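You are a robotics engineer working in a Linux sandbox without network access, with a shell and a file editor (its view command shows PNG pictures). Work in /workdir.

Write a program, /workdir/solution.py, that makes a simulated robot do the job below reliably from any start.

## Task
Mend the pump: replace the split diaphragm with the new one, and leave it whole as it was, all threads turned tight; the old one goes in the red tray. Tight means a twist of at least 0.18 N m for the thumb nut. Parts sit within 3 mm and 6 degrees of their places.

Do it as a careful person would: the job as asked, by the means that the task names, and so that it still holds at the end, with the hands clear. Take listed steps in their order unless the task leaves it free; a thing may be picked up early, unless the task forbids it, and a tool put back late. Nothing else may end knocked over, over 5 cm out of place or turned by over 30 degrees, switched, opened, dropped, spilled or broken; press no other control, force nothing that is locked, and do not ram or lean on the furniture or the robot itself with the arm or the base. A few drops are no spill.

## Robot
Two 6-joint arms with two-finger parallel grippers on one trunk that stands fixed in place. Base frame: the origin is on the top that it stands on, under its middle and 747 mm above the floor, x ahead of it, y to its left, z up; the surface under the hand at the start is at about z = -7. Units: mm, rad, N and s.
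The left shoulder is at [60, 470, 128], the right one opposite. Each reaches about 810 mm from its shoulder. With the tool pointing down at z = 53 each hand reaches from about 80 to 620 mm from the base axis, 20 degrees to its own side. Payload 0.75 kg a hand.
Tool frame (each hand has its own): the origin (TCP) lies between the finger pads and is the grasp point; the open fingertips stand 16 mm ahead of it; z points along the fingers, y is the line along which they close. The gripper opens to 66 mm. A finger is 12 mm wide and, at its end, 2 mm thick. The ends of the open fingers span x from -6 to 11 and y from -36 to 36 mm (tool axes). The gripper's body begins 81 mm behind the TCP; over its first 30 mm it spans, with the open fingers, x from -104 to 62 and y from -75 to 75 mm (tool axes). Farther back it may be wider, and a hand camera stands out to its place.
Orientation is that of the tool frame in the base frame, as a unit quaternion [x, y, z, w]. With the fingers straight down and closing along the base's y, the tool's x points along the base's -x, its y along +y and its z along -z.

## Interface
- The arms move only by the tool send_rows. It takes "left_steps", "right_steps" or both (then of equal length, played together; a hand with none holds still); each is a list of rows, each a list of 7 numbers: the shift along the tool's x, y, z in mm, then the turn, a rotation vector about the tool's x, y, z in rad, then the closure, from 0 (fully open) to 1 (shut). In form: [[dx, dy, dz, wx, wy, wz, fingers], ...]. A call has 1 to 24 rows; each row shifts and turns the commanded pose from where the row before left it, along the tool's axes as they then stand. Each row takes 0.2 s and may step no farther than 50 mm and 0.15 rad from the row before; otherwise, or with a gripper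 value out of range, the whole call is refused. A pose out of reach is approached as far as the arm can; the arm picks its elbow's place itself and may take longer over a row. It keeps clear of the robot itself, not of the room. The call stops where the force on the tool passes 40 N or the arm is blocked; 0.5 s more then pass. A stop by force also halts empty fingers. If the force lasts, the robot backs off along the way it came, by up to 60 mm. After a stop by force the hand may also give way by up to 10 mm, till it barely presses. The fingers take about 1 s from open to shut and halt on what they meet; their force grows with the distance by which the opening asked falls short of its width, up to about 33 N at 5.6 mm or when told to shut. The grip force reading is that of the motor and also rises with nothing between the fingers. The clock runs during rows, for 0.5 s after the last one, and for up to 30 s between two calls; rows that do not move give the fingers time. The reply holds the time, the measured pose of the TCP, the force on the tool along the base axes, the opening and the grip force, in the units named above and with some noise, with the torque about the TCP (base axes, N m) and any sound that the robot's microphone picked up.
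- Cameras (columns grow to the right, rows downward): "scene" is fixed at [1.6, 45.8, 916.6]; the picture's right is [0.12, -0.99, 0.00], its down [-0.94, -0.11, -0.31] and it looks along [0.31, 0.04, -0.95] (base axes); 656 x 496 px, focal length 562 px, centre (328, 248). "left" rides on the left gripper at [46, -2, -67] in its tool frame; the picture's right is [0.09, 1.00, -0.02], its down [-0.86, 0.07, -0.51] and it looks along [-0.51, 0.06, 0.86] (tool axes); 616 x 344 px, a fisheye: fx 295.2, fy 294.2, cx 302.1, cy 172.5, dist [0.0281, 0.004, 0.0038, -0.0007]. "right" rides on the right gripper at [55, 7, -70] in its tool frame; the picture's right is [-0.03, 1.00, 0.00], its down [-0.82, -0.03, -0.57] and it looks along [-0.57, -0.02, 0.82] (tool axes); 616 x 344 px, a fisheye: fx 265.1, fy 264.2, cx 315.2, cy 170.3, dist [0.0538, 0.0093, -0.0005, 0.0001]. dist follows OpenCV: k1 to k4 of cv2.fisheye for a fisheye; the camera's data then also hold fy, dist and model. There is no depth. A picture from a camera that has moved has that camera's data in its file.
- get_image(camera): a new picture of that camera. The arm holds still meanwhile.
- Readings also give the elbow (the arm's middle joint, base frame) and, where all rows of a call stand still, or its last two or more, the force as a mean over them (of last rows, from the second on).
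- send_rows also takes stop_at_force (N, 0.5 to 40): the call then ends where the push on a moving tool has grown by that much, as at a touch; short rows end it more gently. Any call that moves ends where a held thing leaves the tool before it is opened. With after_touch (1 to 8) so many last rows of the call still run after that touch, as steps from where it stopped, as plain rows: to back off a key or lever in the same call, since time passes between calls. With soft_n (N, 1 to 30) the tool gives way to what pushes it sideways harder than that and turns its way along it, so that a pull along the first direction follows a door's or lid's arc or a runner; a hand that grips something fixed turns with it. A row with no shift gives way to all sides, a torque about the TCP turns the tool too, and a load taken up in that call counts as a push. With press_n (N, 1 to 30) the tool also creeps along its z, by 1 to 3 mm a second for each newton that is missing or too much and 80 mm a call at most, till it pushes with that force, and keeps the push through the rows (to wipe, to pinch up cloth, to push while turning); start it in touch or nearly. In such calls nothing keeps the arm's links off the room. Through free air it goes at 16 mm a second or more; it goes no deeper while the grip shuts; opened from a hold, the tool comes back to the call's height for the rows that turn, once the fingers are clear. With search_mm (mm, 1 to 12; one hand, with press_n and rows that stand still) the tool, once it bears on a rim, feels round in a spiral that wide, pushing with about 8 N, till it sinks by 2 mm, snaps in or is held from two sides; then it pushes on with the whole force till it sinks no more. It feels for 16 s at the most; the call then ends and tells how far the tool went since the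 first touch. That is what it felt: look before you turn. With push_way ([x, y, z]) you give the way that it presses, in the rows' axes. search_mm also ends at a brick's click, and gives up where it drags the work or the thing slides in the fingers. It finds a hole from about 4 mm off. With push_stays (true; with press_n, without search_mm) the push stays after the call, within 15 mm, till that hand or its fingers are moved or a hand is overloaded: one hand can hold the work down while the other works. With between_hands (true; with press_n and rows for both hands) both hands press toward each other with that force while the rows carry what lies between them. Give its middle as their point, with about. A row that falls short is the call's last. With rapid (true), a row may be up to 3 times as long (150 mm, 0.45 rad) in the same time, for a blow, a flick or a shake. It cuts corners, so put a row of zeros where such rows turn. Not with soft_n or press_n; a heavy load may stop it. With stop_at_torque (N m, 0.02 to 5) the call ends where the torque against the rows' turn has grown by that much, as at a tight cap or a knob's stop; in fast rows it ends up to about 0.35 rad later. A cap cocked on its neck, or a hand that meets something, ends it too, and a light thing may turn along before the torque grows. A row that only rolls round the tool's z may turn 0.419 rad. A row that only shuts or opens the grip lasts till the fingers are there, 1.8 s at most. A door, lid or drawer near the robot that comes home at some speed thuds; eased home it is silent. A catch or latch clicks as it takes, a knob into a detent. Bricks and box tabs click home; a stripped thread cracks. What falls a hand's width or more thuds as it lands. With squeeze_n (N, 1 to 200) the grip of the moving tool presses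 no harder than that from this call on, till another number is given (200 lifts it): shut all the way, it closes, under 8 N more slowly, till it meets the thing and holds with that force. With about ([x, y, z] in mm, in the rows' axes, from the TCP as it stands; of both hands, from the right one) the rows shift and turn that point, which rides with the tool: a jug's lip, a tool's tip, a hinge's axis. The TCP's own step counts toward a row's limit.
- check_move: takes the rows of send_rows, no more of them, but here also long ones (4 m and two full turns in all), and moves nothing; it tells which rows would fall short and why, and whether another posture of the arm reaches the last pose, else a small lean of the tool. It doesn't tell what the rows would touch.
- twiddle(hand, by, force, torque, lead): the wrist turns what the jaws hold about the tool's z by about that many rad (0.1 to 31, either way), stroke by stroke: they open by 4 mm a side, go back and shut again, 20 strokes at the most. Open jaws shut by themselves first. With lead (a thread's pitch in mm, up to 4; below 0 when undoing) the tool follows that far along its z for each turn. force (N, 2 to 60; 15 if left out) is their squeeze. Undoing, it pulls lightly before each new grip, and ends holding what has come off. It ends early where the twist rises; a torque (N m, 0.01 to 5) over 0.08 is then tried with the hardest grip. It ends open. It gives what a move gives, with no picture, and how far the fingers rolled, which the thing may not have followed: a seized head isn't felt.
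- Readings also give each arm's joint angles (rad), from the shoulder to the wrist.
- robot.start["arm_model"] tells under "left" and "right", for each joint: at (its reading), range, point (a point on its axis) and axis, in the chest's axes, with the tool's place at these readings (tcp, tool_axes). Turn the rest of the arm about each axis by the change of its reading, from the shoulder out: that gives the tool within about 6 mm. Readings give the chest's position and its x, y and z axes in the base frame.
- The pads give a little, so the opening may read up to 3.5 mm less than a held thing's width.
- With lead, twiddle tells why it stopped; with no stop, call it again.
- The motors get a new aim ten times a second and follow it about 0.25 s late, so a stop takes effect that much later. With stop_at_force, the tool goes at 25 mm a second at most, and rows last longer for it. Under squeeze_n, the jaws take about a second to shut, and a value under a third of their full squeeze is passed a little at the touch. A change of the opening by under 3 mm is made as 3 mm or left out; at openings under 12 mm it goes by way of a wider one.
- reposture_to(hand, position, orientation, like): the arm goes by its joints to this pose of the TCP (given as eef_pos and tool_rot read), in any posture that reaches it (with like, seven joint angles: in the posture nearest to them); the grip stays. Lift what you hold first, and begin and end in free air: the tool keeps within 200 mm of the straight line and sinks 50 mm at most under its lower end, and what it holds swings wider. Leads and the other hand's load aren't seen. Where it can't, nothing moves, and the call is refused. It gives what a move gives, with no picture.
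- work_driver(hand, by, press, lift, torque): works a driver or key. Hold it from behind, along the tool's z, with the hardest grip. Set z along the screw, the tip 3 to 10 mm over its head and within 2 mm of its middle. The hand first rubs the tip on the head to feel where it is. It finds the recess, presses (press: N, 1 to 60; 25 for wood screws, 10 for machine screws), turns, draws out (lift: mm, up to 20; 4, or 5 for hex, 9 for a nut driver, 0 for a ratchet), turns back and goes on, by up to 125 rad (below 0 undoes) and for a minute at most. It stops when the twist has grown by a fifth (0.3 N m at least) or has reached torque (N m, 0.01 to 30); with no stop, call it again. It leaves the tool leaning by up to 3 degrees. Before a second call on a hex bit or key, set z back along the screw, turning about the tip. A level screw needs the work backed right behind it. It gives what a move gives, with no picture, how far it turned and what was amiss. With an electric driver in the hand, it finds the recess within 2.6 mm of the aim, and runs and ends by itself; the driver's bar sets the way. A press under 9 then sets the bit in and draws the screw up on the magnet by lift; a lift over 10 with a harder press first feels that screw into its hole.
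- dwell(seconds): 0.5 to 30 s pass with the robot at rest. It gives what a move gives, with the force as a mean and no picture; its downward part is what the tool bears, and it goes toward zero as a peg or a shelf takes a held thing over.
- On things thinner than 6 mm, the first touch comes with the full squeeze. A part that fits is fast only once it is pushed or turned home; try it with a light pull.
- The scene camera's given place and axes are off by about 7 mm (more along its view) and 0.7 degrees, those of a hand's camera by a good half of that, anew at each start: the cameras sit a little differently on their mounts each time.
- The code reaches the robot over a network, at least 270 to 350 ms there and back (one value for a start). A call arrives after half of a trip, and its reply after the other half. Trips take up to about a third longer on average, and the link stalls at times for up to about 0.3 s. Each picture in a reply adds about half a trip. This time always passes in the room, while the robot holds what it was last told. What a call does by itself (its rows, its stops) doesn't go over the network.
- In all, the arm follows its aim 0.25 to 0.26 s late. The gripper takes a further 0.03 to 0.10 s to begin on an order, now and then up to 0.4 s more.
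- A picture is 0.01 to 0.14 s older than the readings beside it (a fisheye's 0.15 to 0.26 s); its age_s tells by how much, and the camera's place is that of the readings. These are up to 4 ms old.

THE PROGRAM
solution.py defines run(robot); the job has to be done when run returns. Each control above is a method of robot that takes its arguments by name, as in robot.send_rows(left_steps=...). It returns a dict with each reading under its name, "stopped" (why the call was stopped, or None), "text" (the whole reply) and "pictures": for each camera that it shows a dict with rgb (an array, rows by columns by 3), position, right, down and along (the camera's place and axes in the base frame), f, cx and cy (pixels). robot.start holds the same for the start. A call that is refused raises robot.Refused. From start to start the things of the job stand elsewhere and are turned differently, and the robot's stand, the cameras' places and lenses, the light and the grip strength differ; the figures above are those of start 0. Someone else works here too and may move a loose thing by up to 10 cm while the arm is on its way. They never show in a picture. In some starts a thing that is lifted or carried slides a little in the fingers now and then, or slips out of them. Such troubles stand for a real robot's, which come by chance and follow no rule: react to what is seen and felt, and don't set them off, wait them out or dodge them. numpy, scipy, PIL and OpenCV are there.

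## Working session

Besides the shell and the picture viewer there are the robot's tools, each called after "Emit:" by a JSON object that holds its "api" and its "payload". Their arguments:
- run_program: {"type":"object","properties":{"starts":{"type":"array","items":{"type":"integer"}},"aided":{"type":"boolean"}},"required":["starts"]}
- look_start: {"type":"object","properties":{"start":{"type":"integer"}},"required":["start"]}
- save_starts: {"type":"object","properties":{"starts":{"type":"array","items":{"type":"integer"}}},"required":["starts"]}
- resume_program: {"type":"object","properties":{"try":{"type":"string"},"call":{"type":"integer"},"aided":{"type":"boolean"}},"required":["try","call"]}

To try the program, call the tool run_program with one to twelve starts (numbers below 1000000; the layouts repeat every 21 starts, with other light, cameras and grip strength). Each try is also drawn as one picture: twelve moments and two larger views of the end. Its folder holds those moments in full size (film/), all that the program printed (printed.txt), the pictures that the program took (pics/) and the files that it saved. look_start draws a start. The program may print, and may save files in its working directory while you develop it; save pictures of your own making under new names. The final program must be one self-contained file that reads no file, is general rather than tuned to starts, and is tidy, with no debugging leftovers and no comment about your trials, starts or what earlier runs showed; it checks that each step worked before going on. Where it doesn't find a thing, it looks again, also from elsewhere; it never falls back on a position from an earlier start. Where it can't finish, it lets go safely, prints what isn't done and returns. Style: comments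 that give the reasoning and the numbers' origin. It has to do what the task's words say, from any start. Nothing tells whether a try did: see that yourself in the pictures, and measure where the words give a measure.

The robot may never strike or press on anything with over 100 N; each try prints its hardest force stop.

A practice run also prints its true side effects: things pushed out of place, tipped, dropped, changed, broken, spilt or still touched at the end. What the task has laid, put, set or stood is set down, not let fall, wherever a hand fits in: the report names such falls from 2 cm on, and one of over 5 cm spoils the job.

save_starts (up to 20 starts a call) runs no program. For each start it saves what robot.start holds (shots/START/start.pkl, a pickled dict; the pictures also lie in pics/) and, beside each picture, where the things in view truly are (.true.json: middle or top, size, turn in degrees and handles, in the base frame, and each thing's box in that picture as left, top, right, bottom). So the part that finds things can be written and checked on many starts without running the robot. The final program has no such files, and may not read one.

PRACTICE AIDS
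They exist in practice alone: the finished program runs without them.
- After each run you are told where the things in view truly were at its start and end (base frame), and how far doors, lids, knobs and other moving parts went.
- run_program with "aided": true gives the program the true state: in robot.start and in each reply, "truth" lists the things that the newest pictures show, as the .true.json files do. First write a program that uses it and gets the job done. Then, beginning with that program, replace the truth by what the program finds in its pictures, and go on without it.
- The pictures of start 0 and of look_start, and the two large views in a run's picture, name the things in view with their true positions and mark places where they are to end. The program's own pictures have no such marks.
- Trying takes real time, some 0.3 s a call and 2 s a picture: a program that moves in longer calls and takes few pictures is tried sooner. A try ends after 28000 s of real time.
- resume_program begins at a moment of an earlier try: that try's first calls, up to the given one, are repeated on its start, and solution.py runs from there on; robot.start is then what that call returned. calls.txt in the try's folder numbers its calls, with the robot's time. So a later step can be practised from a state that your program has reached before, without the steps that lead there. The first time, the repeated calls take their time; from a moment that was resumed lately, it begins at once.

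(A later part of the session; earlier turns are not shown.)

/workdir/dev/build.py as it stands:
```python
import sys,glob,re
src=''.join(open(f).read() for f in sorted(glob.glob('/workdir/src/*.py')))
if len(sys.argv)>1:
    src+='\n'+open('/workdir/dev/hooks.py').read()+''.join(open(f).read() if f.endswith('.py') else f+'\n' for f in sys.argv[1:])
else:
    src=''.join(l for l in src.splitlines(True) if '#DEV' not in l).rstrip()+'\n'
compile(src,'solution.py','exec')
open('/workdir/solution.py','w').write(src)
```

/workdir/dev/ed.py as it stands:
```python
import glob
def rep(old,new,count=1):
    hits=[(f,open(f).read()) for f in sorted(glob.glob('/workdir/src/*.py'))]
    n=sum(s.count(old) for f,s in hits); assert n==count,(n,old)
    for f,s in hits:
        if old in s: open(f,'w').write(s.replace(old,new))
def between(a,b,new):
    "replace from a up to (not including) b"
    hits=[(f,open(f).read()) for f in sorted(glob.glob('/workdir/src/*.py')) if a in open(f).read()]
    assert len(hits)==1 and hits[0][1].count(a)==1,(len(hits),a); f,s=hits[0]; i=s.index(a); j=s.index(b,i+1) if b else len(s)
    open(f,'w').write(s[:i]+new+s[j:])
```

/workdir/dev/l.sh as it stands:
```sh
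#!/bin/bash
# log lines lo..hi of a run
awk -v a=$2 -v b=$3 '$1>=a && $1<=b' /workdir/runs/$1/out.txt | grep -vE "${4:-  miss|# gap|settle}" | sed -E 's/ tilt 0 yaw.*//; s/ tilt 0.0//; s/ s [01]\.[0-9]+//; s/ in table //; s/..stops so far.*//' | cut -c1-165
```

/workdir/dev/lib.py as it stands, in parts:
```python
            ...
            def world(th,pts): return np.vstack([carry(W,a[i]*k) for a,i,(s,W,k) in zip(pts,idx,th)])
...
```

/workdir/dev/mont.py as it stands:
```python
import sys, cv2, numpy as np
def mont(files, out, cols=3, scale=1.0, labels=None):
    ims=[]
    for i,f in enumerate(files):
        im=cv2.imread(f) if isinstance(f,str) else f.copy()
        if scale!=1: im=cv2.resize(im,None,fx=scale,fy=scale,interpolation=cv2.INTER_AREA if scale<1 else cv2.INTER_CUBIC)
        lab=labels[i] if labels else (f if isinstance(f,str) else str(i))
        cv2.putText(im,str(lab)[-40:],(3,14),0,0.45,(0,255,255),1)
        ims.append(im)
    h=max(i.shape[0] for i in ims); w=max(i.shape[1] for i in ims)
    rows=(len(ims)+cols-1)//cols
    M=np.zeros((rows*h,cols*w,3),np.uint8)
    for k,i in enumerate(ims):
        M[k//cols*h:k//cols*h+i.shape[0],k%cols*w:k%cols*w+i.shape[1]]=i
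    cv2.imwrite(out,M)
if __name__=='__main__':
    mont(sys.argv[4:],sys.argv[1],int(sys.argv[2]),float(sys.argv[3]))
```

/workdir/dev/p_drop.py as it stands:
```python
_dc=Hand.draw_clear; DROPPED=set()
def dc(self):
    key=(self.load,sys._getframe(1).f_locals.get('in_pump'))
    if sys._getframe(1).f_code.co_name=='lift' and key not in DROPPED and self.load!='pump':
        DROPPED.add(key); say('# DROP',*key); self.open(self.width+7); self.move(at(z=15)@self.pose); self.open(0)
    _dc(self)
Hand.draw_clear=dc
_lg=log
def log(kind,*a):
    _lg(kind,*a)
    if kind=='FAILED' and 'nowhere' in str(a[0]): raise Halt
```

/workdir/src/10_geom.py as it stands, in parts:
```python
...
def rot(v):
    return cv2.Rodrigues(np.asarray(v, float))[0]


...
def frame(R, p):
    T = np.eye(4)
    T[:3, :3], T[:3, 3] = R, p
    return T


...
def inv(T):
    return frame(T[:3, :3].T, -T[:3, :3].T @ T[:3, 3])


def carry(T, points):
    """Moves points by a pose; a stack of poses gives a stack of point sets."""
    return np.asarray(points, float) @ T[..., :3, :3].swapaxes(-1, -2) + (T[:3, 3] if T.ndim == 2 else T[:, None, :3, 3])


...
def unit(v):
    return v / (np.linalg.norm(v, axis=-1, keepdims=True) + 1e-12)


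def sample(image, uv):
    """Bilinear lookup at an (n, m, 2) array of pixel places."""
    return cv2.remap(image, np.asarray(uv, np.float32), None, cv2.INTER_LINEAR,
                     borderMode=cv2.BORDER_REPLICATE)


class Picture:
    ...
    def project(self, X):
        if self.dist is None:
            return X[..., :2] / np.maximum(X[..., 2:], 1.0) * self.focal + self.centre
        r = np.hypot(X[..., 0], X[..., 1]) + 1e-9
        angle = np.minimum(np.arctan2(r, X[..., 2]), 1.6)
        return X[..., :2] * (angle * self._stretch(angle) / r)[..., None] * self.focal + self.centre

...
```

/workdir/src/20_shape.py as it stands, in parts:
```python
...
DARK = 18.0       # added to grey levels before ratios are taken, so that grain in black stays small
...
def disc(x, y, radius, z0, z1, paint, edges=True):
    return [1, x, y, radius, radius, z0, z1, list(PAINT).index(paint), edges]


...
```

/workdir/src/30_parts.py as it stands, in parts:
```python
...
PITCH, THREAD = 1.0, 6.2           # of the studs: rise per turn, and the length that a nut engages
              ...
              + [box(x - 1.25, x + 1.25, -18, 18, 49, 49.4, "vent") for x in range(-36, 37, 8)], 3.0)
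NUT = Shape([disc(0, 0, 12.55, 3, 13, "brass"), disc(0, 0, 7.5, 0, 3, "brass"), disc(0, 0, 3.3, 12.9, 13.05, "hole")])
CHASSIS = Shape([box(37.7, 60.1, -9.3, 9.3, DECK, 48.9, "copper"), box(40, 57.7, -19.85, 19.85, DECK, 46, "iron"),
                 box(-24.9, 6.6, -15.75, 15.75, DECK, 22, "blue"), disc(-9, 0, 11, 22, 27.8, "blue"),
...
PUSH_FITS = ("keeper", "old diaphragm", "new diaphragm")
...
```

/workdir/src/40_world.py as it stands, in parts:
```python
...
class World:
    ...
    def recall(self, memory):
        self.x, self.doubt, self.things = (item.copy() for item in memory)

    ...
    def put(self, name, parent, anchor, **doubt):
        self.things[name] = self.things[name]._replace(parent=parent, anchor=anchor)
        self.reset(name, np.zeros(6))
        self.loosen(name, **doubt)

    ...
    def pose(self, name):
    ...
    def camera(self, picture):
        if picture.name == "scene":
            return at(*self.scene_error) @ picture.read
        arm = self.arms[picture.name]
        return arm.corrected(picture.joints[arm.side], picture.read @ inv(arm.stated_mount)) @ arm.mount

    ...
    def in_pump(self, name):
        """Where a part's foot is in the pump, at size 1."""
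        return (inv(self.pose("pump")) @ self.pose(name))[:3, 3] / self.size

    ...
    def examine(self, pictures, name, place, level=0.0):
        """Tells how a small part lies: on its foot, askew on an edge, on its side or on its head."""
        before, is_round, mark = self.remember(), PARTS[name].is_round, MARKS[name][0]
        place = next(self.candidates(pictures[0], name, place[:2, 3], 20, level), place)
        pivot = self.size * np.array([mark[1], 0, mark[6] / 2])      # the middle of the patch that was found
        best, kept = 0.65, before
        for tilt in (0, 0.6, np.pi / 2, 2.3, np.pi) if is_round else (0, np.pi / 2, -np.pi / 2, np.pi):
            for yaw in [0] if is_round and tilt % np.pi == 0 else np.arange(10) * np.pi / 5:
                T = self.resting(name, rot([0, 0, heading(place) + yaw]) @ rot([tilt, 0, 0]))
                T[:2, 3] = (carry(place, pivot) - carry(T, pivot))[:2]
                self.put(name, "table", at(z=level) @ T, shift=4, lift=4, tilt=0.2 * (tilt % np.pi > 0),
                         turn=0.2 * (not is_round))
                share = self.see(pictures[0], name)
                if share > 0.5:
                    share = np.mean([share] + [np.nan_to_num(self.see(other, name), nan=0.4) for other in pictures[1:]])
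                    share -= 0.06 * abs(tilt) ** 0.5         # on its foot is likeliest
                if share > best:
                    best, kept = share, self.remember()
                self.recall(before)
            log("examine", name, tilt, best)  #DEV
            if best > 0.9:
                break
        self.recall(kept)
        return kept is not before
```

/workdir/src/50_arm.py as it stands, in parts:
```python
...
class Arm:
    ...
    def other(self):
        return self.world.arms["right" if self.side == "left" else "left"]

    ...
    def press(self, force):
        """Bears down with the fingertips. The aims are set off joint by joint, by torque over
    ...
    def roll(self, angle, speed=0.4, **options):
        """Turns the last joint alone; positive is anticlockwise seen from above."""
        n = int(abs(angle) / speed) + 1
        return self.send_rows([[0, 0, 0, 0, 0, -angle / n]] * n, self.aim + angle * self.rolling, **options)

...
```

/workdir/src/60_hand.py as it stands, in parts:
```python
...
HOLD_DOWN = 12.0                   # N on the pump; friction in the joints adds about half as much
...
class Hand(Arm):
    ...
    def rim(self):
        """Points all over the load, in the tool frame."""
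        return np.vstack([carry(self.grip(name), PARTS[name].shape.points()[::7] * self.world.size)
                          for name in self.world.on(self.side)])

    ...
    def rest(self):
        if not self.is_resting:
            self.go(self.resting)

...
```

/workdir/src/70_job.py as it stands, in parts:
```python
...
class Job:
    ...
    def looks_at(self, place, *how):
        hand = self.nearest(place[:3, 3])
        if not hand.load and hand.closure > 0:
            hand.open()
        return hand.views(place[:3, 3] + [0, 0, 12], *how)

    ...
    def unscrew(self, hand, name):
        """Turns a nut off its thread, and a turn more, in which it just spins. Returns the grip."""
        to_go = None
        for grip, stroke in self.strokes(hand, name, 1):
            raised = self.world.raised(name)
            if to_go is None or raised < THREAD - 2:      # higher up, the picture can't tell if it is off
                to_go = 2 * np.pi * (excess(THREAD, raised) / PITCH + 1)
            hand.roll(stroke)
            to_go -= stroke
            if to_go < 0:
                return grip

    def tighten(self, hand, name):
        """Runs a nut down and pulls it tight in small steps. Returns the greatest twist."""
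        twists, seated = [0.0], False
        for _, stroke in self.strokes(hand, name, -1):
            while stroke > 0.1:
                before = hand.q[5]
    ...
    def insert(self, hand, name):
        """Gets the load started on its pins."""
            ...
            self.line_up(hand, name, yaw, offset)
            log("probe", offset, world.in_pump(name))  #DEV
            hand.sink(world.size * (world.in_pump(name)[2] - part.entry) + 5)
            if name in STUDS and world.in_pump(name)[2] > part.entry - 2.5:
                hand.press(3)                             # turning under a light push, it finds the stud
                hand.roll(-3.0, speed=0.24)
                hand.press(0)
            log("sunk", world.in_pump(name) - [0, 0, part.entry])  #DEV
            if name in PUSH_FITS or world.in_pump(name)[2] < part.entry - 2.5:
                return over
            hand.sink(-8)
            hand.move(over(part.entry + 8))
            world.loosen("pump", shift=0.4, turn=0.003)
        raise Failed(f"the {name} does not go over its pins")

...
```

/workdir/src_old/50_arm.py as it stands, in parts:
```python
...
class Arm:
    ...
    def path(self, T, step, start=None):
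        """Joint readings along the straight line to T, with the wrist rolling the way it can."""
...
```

```bash
cd /workdir && bash dev/l.sh 047_start10 750 812 "  miss|# gap|settle|search|back_off|team" | cut -c1-150 | awk '{k=$1 $2 $3} k!=p{print l} {p=k;l=$0}' | head -70
```

```text
750 1631.5s l send_rows<move 3 [113.4 236.1  57.2] F [ 1.2 -0.6 -4.8] Mz -0.09 w 21.1   
751 1633.2s l send_rows<open 2 [112.9 236.   57.2] F [ 1.4 -0.8 -5.3] Mz -0.01 w 0.0   
751 # FAILED the keeper slipped out of the fingers
752 1635.7s l send_rows<move 8 [110.6 236.5 117.8] F [-1.1  1.5 -5.5] Mz 0.03 w 0.0   
753 1638.3s l send_rows<open 2 [110.5 236.4 117.9] F [-1.3  0.6  0.7] Mz -0.01 w 65.9   
754 1640.5s l send_rows<go 6 [111.  271.4 118. ] F [ 0.  -3.6  0.1] Mz 0.0 w 65.9   
756 1644.4s l send_rows<go 12 [149.6 242.  115.4] F [-6.   4.8 -3.2] Mz 0.05 w 65.9   
758 1649.8s l send_rows<go 20 [118.6 198.6 121.7] F [-1.4  8.4 -2.2] Mz 0.05 w 65.9   
759    see keeper 0.00 |u| 0.0 at [112.1 239.   -3.6] yaw -75.6 | err [-8.9  4.   0.8]
759 # examine keeper 0 0.65
759    see keeper 0.00 |u| 0.0 at [115.5 237.7   0.7] yaw -111.6 tilt 34.4 | err [-8.9  4.   4. ]
759 # examine keeper 0.6 0.65
759    see keeper 0.00 |u| 0.0 at [118.1 236.7   4. ] yaw -111.6 tilt 90.0 | err [-8.9  4.   2. ]
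759 # examine keeper 1.57 0.65
759    see keeper 0.00 |u| 0.0 at [116.6 237.3  10.6] yaw -111.6 tilt 131.8 | err [-8.9  4.   4.3]
759 # examine keeper 2.3 0.65
759    see keeper 0.00 |u| 0.0 at [112.1 239.    9.2] yaw -75.6 tilt 180.0 | err [-8.9  4.   0.8]
759 # examine keeper 3.14 0.65
760 1653.2s l send_rows<go 4 [119.9 214.9 147.7] F [ 1.9 -8.   1.6] Mz 0.02 w 65.9   
762 1655.6s l send_rows<go 4 [ 74.1 199.1 117.9] F [-0.7  7.6 -1.8] Mz 0.0 w 65.9   
764 1661.1s l send_rows<go 20 [102.3 255.5 122.4] F [ 3.4 -5.7  2.5] Mz -0.15 w 65.9   
766 1665.0s l send_rows<go 12 [ 77.6 276.3 128. ] F [-0.5  0.9  2.8] Mz -0.01 w 65.9   
767    see keeper 1.00 |u| 1.0 at [ 75.6 234.9  -3.6] yaw -75.6 | err [-45.4  -0.1   0.8]
767 # examine keeper 0 1.0
768 1667.6s l send_rows<open 2 [ 77.5 276.2 128.1] F [-0.3 -2.9  3. ] Mz -0.02 w 31.0   
769 1670.1s l send_rows<go 8 [ 76.2 233.   85.8] F [-0.4  7.7 -2.6] Mz 0.06 w 31.0   
770    see keeper 0.98 |u| 0.2 at [ 75.6 234.9  -3.6] yaw -75.6 | err [-45.4  -0.1   0.8]
771 1672.8s l send_rows<move 6 [ 77.2 233.2  39. ] F [ 0.8 -1.   1.5] Mz 0.03 w 31.0   
772    see keeper 0.98 |u| 0.5 at [ 75.6 234.9  -3.7] yaw -75.6 | err [-45.4  -0.1   0.7]
773 1675.5s l send_rows<move 6 [ 74.8 230.5  17.4] F [-0.4 -3.8  2.6] Mz 0.0 w 31.0   
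774 1678.0s l send_rows<home_in 8 [ 75.9 232.3  17.6] F [ 0.1 -3.5  2.6] Mz -0.02 w 31.0   
775 1679.8s l send_rows<open 2 [ 76.2 232.4  17.6] F [0.7 0.9 2. ] Mz 0.03 w 13.7   
776 1682.9s l send_rows<move 11 [ 76.7 233.4  41.4] F [ 0.5  0.3 -5.4] Mz -0.01 w 13.7   
777    see keeper 1.00 |u| 0.7 at [ 76.9 235.4  20.1] yaw -105.6 tilt 0.2 in left [ 1.9  0.1 21.4] | err [-44.1   0.4  24.5]
778 1685.0s l send_rows<move 3 [ 75.9 234.3  42.5] F [ 1.2  0.7 -4.4] Mz 0.02 w 13.7   
779 1687.7s l send_rows<go 9 [224.6 164.9  97.6] F [-1.9  2.3 -1.4] Mz 0.03 w 13.7   
780    see keeper 1.00 |u| 0.4 at [224.2 166.7  76.1] yaw -81.2 tilt 0.3 in left [ 1.7  0.1 21.5] | err [103.2 -68.2  80.4]
780    see pump 0.74 |u| 0.3 at [220.9 124.4  -3.6] yaw -95.8 | err [-6.5  3.   0.9]
781 1690.3s l send_rows<move 5 [227.9 163.7  77.1] F [ 1.5 -2.8  3.4] Mz 0.03 w 13.7   
782 1692.8s l send_rows<home_in 8 [226.1 165.1  70.6] F [-0.9  3.1  1.1] Mz -0.01 w 13.7   
783 1695.2s l send_rows<home_in 8 [225.7 164.2  70. ] F [ 1.5 -0.4  1.9] Mz 0.03 w 13.7   
784    see keeper 1.00 |u| 0.3 at [225.1 165.7  48.5] yaw -80.9 tilt 0.6 in left [ 1.7  0.1 21.6] | err [104.1 -69.2  52.9]
784    see pump 0.83 |u| 0.5 at [220.9 124.4  -3.6] yaw -95.8 | err [-6.5  3.   0.9]
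784 # probe (0, 0) [-44.1  -0.   55.2]
785 1697.9s l send_rows<sink 5 [225.3 164.2  68.2] F [-1.1 -1.4 12.2] Mz 0.0 w 13.7   
785 # sunk [-44.3   0.1   0.8]
786 1699.7s l send_rows<press 5 [225.3 164.2  68.2] F [ 2.5 -3.7 14.3] Mz -0.02 w 13.7   
787 1701.6s l send_rows<press 5 [225.2 164.2  68.2] F [ 3.6 -4.4 18.6] Mz -0.02 w 13.7   
788 1703.5s l send_rows<press 5 [225.2 164.2  68.2] F [ 2.5 -7.5 24.5] Mz -0.03 w 13.7   
789 1705.4s l send_rows<press 5 [225.2 164.3  68.3] F [-0.5  1.2  1.5] Mz 0.01 w 13.7   
790 1707.0s l send_rows<open 2 [225.1 164.2  68.3] F [-0.5  0.8 -1.1] Mz -0.03 w 30.8   
791 1709.6s l send_rows<move 8 [222.4 164.1 126.3] F [-2.1  2.4 -5.8] Mz 0.0 w 30.8   
792 1711.3s l send_rows<open 2 [222.7 164.3 126.3] F [ 0.9 -1.2 -3.3] Mz 0.0 w 0.0   
793 1713.0s l send_rows<go 4 [225.1 163.  145.2] F [-0.6 -1.3 -3.4] Mz -0.03 w 0.0   
794    see pump 0.85 |u| 0.3 at [220.8 123.9  -3.6] yaw -95.9 | err [-6.6  2.6  0.9]
795 1715.7s l send_rows<move 6 [226.8 163.5  97.7] F [-2.2  0.7  0.7] Mz 0.01 w 0.0   
796    see pump 0.64 |u| 0.3 at [220.7 124.4  -3.6] yaw -95.3 | err [-6.8  3.   0.9]
797 1721.7s l send_rows<move 6 [226.8 165.3  76.2] F [ 1.5 -5.1  9.4] Mz 0.0 w 0.0   
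798 1724.1s l send_rows<home_in 8 [225.7 165.4  75.6] F [ 1.5 -1.   1.1] Mz -0.01 w 0.0   
799 1726.0s l send_rows<sink 5 [225.7 165.8  71.3] F [-0.3  0.5  2.1] Mz 0.01 w 0.0   
800 1727.9s l send_rows<sink 5 [225.5 166.4  67.5] F [0.  0.4 2.1] Mz -0.03 w 0.0   
801 1729.9s l send_rows<sink 5 [225.2 167.3  62.5] F [-2.6  3.1  0.1] Mz 0.0 w 0.0   
802 1731.8s l send_rows<press 5 [225.2 167.2  62.2] F [ 2.6 -3.4 17. ] Mz 0.01 w 0.0   
803 1733.6s l send_rows<press 5 [225.2 167.3  62.1] F [ 3.  -6.1 31.7] Mz 0.02 w 0.0   
804 1735.5s l send_rows<press 5 [225.2 167.3  62.1] F [ 3.3 -5.5 32.5] Mz -0.02 w 0.0   
805 1737.1s l send_rows<press 5 [225.  167.4  62.4] F [-1.3  1.1 -0.4] Mz 0.03 w 0.0  stopped in row 4 (left hand): the force on the tool passed its l
805 # FAILED the left arm was stopped: stopped in row 4 (left hand): the force on the tool passed its limit at 40 N (the readings are from after the s
806 1739.6s l send_rows<move 8 [225.1 166.9 121.3] F [-0.5  1.8 -3.7] Mz -0.01 w 0.0   
807 1741.7s l send_rows<open 2 [224.9 166.8 121.3] F [-0.1 -0.6 -3.6] Mz 0.01 w 65.9   
```

```bash
cd /workdir && python3 dev/mont.py view/a.jpg 3 0.55 runs/047_start10/ov/{0755,0757,0763,0765,0772,0784,0794}.jpg runs/047_start22/ov/{0244,0246}.jpg; grep -E "# examine" runs/047_start10/out.txt | awk '$1<830' | tr '\n' ';' | sed 's/# examine//g'; grep -E "^(244|246) " runs/047_start22/out.txt | head
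```

```text
49  new diaphragm 0 0.99;660  new diaphragm 0 1.0;717  lever 0 1.0;759  keeper 0 0.65;759  keeper 0.6 0.65;759  keeper 1.57 0.65;759  keeper 2.3 0.65;759  keeper 3.14 0.65;767  keeper 0 1.0;819  keeper 0 0.65;819  keeper 0.6 0.65;819  keeper 1.57 0.65;819  keeper 2.3 0.65;819  keeper 3.14 0.65;
```

View /workdir/view/a.jpg

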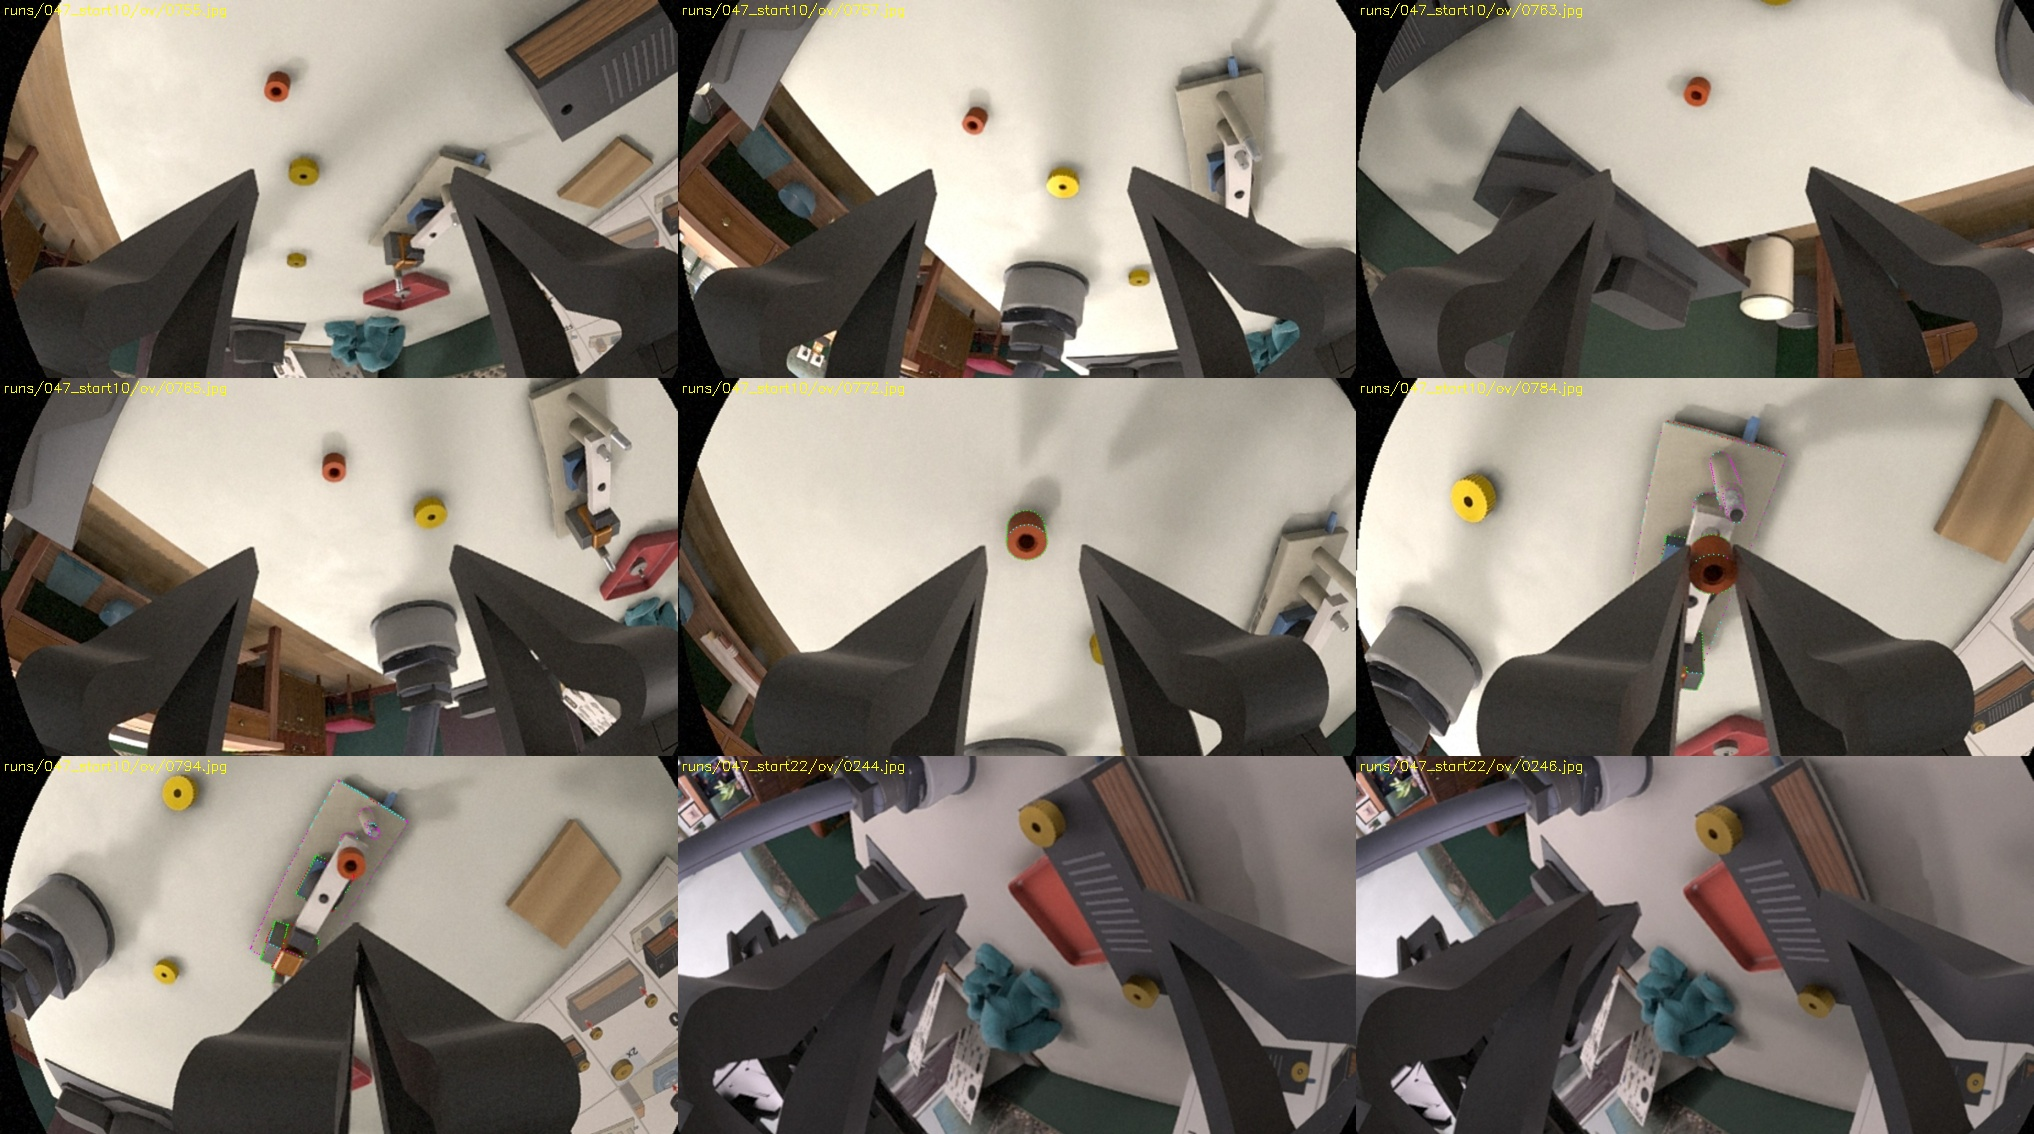

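```bash
cd /workdir && bash dev/l.sh 047_start22 251 253 "  miss|# gap|settle|reach_for|back_off|team" | cut -c1-140 | head -24;  bash dev/l.sh 047_start12 293 300 "  miss|# gap|settle|reach_for|back_off|team" | cut -c1-140 | head -20
```

```text
251    see near nut nan |u| 0.0 at [142.5  86.1  -6. ] yaw -13.0 | err [ -9.5 -17.9 -67.6]
251 # examine near nut 0 0.65
251    see near nut nan |u| 0.0 at [143.3  89.6  -1.5] yaw -13.0 tilt 34.4 | err [ -9.5 -17.9 -64.2]
251    see near nut nan |u| 0.0 at [141.   89.4  -1.5] yaw 23.0 tilt 34.4 | err [ -9.5 -17.9 -64.2]
251    see near nut nan |u| 0.0 at [139.4  88.   -1.5] yaw 59.0 tilt 34.4 | err [ -9.5 -17.9 -64.2]
251    see near nut nan |u| 0.0 at [138.9  85.8  -1.5] yaw 95.0 tilt 34.4 | err [ -9.5 -17.9 -64.2]
251    see near nut nan |u| 0.0 at [139.7  83.8  -1.5] yaw 131.0 tilt 34.4 | err [ -9.5 -17.9 -64.2]
251    see near nut nan |u| 0.0 at [141.6  82.6  -1.5] yaw 167.0 tilt 34.4 | err [ -9.5 -17.9 -64.2]
251    see near nut nan |u| 0.0 at [143.9  82.8  -1.5] yaw -157.0 tilt 34.4 | err [ -9.5 -17.9 -64.2]
251    see near nut nan |u| 0.0 at [145.5  84.3  -1.5] yaw -121.0 tilt 34.4 | err [ -9.6 -17.9 -64.2]
251    see near nut nan |u| 0.0 at [146.   86.4  -1.5] yaw -85.0 tilt 34.4 | err [ -9.6 -17.9 -64.2]
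251    see near nut nan |u| 0.0 at [145.2  88.5  -1.5] yaw -49.0 tilt 34.4 | err [ -9.6 -17.9 -64.2]
251 # examine near nut 0.6 0.65
251    see near nut nan |u| 0.0 at [143.9  92.3   6.3] yaw -13.0 tilt 90.0 | err [ -9.5 -17.9 -61.7]
251    see near nut nan |u| 0.0 at [140.   92.    6.3] yaw 23.0 tilt 90.0 | err [ -9.5 -17.9 -61.7]
251    see near nut nan |u| 0.0 at [137.   89.4   6.3] yaw 59.0 tilt 90.0 | err [ -9.5 -17.9 -61.7]
251    see near nut nan |u| 0.0 at [136.1  85.6   6.3] yaw 95.0 tilt 90.0 | err [ -9.5 -17.9 -61.7]
251    see near nut nan |u| 0.0 at [137.6  81.9   6.3] yaw 131.0 tilt 90.0 | err [ -9.5 -17.9 -61.7]
251    see near nut nan |u| 0.0 at [141.   79.9   6.3] yaw 167.0 tilt 90.0 | err [ -9.5 -17.9 -61.7]
251    see near nut nan |u| 0.0 at [145.   80.3   6.3] yaw -157.0 tilt 90.0 | err [ -9.6 -17.9 -61.7]
251    see near nut nan |u| 0.0 at [147.9  82.8   6.3] yaw -121.0 tilt 90.0 | err [ -9.6 -17.9 -61.7]
251    see near nut nan |u| 0.0 at [148.8  86.7   6.3] yaw -85.0 tilt 90.0 | err [ -9.6 -17.9 -61.7]
251    see near nut nan |u| 0.0 at [147.3  90.3   6.3] yaw -49.0 tilt 90.0 | err [ -9.6 -17.9 -61.7]
251 # examine near nut 1.57 0.65
293 # search 0.41 [158.2  30.4] -1.13
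294 657.5s l send_rows<go 24 [178.4 218.2 259. ] F [ 4.5 -6.3  4.3] Mz 0.01 w 66.1   
295 663.2s l send_rows<go 24 [ 98.4 178.8 184.1] F [ 0.4  6.8 -3.1] Mz 0.18 w 66.1   
296 665.4s l send_rows<go 6 [97.4 73.6 95.2] F [ 1.4  5.9 -1. ] Mz 0.03 w 66.1   
298 667.5s l send_rows<go 3 [97.7 73.1 95.9] F [-1.5 -2.9 -3. ] Mz 0.15 w 66.1   
300 669.5s l send_rows<go 3 [ 94.8  76.7 104.2] F [-1.3 -7.  -2.5] Mz -0.19 w 66.1   
```

```bash
cd /workdir && for r in 042_start5 042_start8 042_start22 044_start7 045_start3 045_start4 045_start5 045_start8 045_start9 047_start10; do echo -n "$r "; awk '/## STEP (10|12) /{f=1;printf "\n   "} /## STEP (11|13) /{f=0} f&&/# probe/{g=1} f&&g&&/# sunk/{printf "sunk %s; ",$NF} f&&g&&/(press|sink)/{match($0,/\[[^]]*\]/); split(substr($0,RSTART+1,RLENGTH-2),a," "); printf "%s%s ",a[3],($0~/heard/?"*":"")} /## STEP/{g=0}' runs/$r/out.txt; echo; done
```

```text
042_start5 
   
   49. sunk -3.9]; 47.1 45.9* 46. 
042_start8 
   
   41.2 sunk -5.4]; 41. 40.9 39.9* 39.9 
042_start22 
   
   50.9 sunk -1.9]; 48.2 46.5* 46.4 
044_start7 
   46.1 sunk -4.8]; 45.5 45.5 44.4* 44.6 
   64. sunk -2.5]; 63.8 56. 55.7 57. 68.3 65. 64.9 64.6 64.* 64.5 
045_start3 
   45.3 sunk -4.5]; 44.4 43.3* 43.3 
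   65.9 sunk -2.3]; 60.1 58.3 57.3* 57.4 
045_start4 
   57. sunk -2.4]; 55.2 52.* 51.9 
   73.7 sunk -2.6]; 69.2 64.2* 64.1 
045_start5 
   50. sunk -4.5]; 48.6 47.5* 47.5 
   68.6 sunk -3.1]; 62.7 60.8 59.7* 59.7 
045_start8 
   43.8 sunk -2.8]; 41.4 41. 39.8* 39.9 
   58.8 sunk -3.7]; 54.7 51.9 51.* 51.1 
045_start9 
   53. sunk -4.5]; 51.5 51.2 50.5* 50.4 
   75.8 sunk -2.5]; 72.7 67.3 65.9* 65.8 
047_start10 
   48.4 sunk -2.5]; 48.2 45.5 45.3 45.6 47.7 45. 45. 44.2* 44.3 
   68.2 sunk 0.8]; 68.2 68.2 68.2 68.3 71.3 67.5 62.5 62.2 62.1 62.1 62.4 
```

```bash
cd /workdir && cat > /tmp/e.py <<'E'
import sys; sys.path.insert(0,'/workdir/dev')
from ed import *
rep('if name in PUSH_FITS or world.in_pump(name)[2] < part.entry - 2.5:','if world.in_pump(name)[2] < part.entry - (1.2 if name in PUSH_FITS else 2.5):')
rep('''        if not hand.load and hand.closure > 0:
''','''        if not hand.other.load:
            hand.other.rest()
        if not hand.load and hand.closure > 0:
''')
rep('disc(0, 0, 3.3, 12.9, 13.05, "hole")])','\n             disc(0, 0, 3.3, 12.9, 13.05, "hole"), disc(0, 0, 3.3, -0.06, -0.05, "hole")])')
rep('"brass"), \n','"brass"),\n')
rep('''            if best > 0.9:
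                break
        self.recall(kept)
        return kept is not before
''','''            if best > 0.9:
                break
        self.recall(kept)
        if name == "keeper" and kept is not before:       # its outline is the same either way up
            over = frame(rot([np.pi, 0, 0]), [0, 0, mark[6] * self.size])
            if self.hollow(pictures, self.pose(name) @ over) > self.hollow(pictures, self.pose(name)):
                self.put(name, "table", inv(self.pose("table")) @ self.pose(name) @ over, shift=1, lift=1, tilt=0.05)
        return kept is not before

    def hollow(self, pictures, T):
        """How surely there is a hole in a keeper's foot at T: it shows about half as bright as its rim."""
        evidence = 0.0
        for picture in pictures:
            view = inv(self.camera(picture)) @ T
            X = carry(view, [(0, 0, 0), (6, 0, 0), (-6, 0, 0), (0, 6, 0), (0, -6, 0)])
            middle, *rim = np.log(sample(picture.rgb, picture.project(X)[None])[0].mean(1) + DARK)
            evidence += max(unit(X[0]) @ view[:3, 2] - 0.2, 0) * (np.median(rim) - middle - 0.2)
        log("hollow", evidence)  #DEV
        return evidence
''')
rep('''            hand.roll(stroke)
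            to_go -= stroke
            if to_go < 0:
                return grip
''','''            to_go -= stroke
            if raised < THREAD - 2:
                hand.roll(stroke)
            elif hand.roll(stroke, speed=0.24, stop_at_torque=0.1)["stopped"]:
                hand.other.press(HOLD_DOWN)
                return grip
            if to_go < 0:
                return grip
''')
E
python3 /tmp/e.py; sed -i "s/^_lg=log/_say=say/; s/^def log(kind,\*a):/def say(*a):/; s/    _lg(kind,\*a)/    _say(*a)/; s/if kind=='FAILED' and 'nowhere' in str(a\[0\])/if 'nowhere' in str(a[-1])/" dev/p_drop.py; python3 dev/build.py "MAXFAIL=4;STOP=3" dev/p_drop.py; grep "## STEP [23] " runs/047_start12/out.txt;  grep "## STEP 12 " runs/047_start10/out.txt
```

```text
50 ## STEP 2 take the near nut off t 119.6 cpu 23
739 ## STEP 12 fit the keeper t 1613.8 cpu 116
```

```bash
cd /workdir && ls && wc -l src/* && ls runs | tail -20 && cat dev/build.py && cat dev/p_drop.py
```

```text
bak
dev
pics
runs
shots
solution.py
src
src_old
start0
view
     8 src/00_head.py
   110 src/10_geom.py
   233 src/20_shape.py
    80 src/30_parts.py
   357 src/40_world.py
    90 src/45_search.py
   318 src/50_arm.py
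   287 src/60_hand.py
   661 src/70_job.py
  2144 total
042_start3
042_start4
042_start5
042_start7
042_start8
043_start4
043_start8
044_start3
044_start4
044_start7
045_start22
045_start3
045_start4
045_start5
045_start8
045_start9
046_start2
047_start10
047_start12
047_start22
import sys,glob,re
src=''.join(open(f).read() for f in sorted(glob.glob('/workdir/src/*.py')))
if len(sys.argv)>1:
    src+='\n'+open('/workdir/dev/hooks.py').read()+''.join(open(f).read() if f.endswith('.py') else f+'\n' for f in sys.argv[1:])
else:
    src=''.join(l for l in src.splitlines(True) if '#DEV' not in l).rstrip()+'\n'
compile(src,'solution.py','exec')
open('/workdir/solution.py','w').write(src)
_dc=Hand.draw_clear; DROPPED=set()
def dc(self):
    key=(self.load,sys._getframe(1).f_locals.get('in_pump'))
    if sys._getframe(1).f_code.co_name=='lift' and key not in DROPPED and self.load!='pump':
        DROPPED.add(key); say('# DROP',*key); self.open(self.width+7); self.move(at(z=15)@self.pose); self.open(0)
    _dc(self)
Hand.draw_clear=dc
_say=say
def say(*a):
    _say(*a)
    if 'nowhere' in str(a[-1]): raise Halt
```

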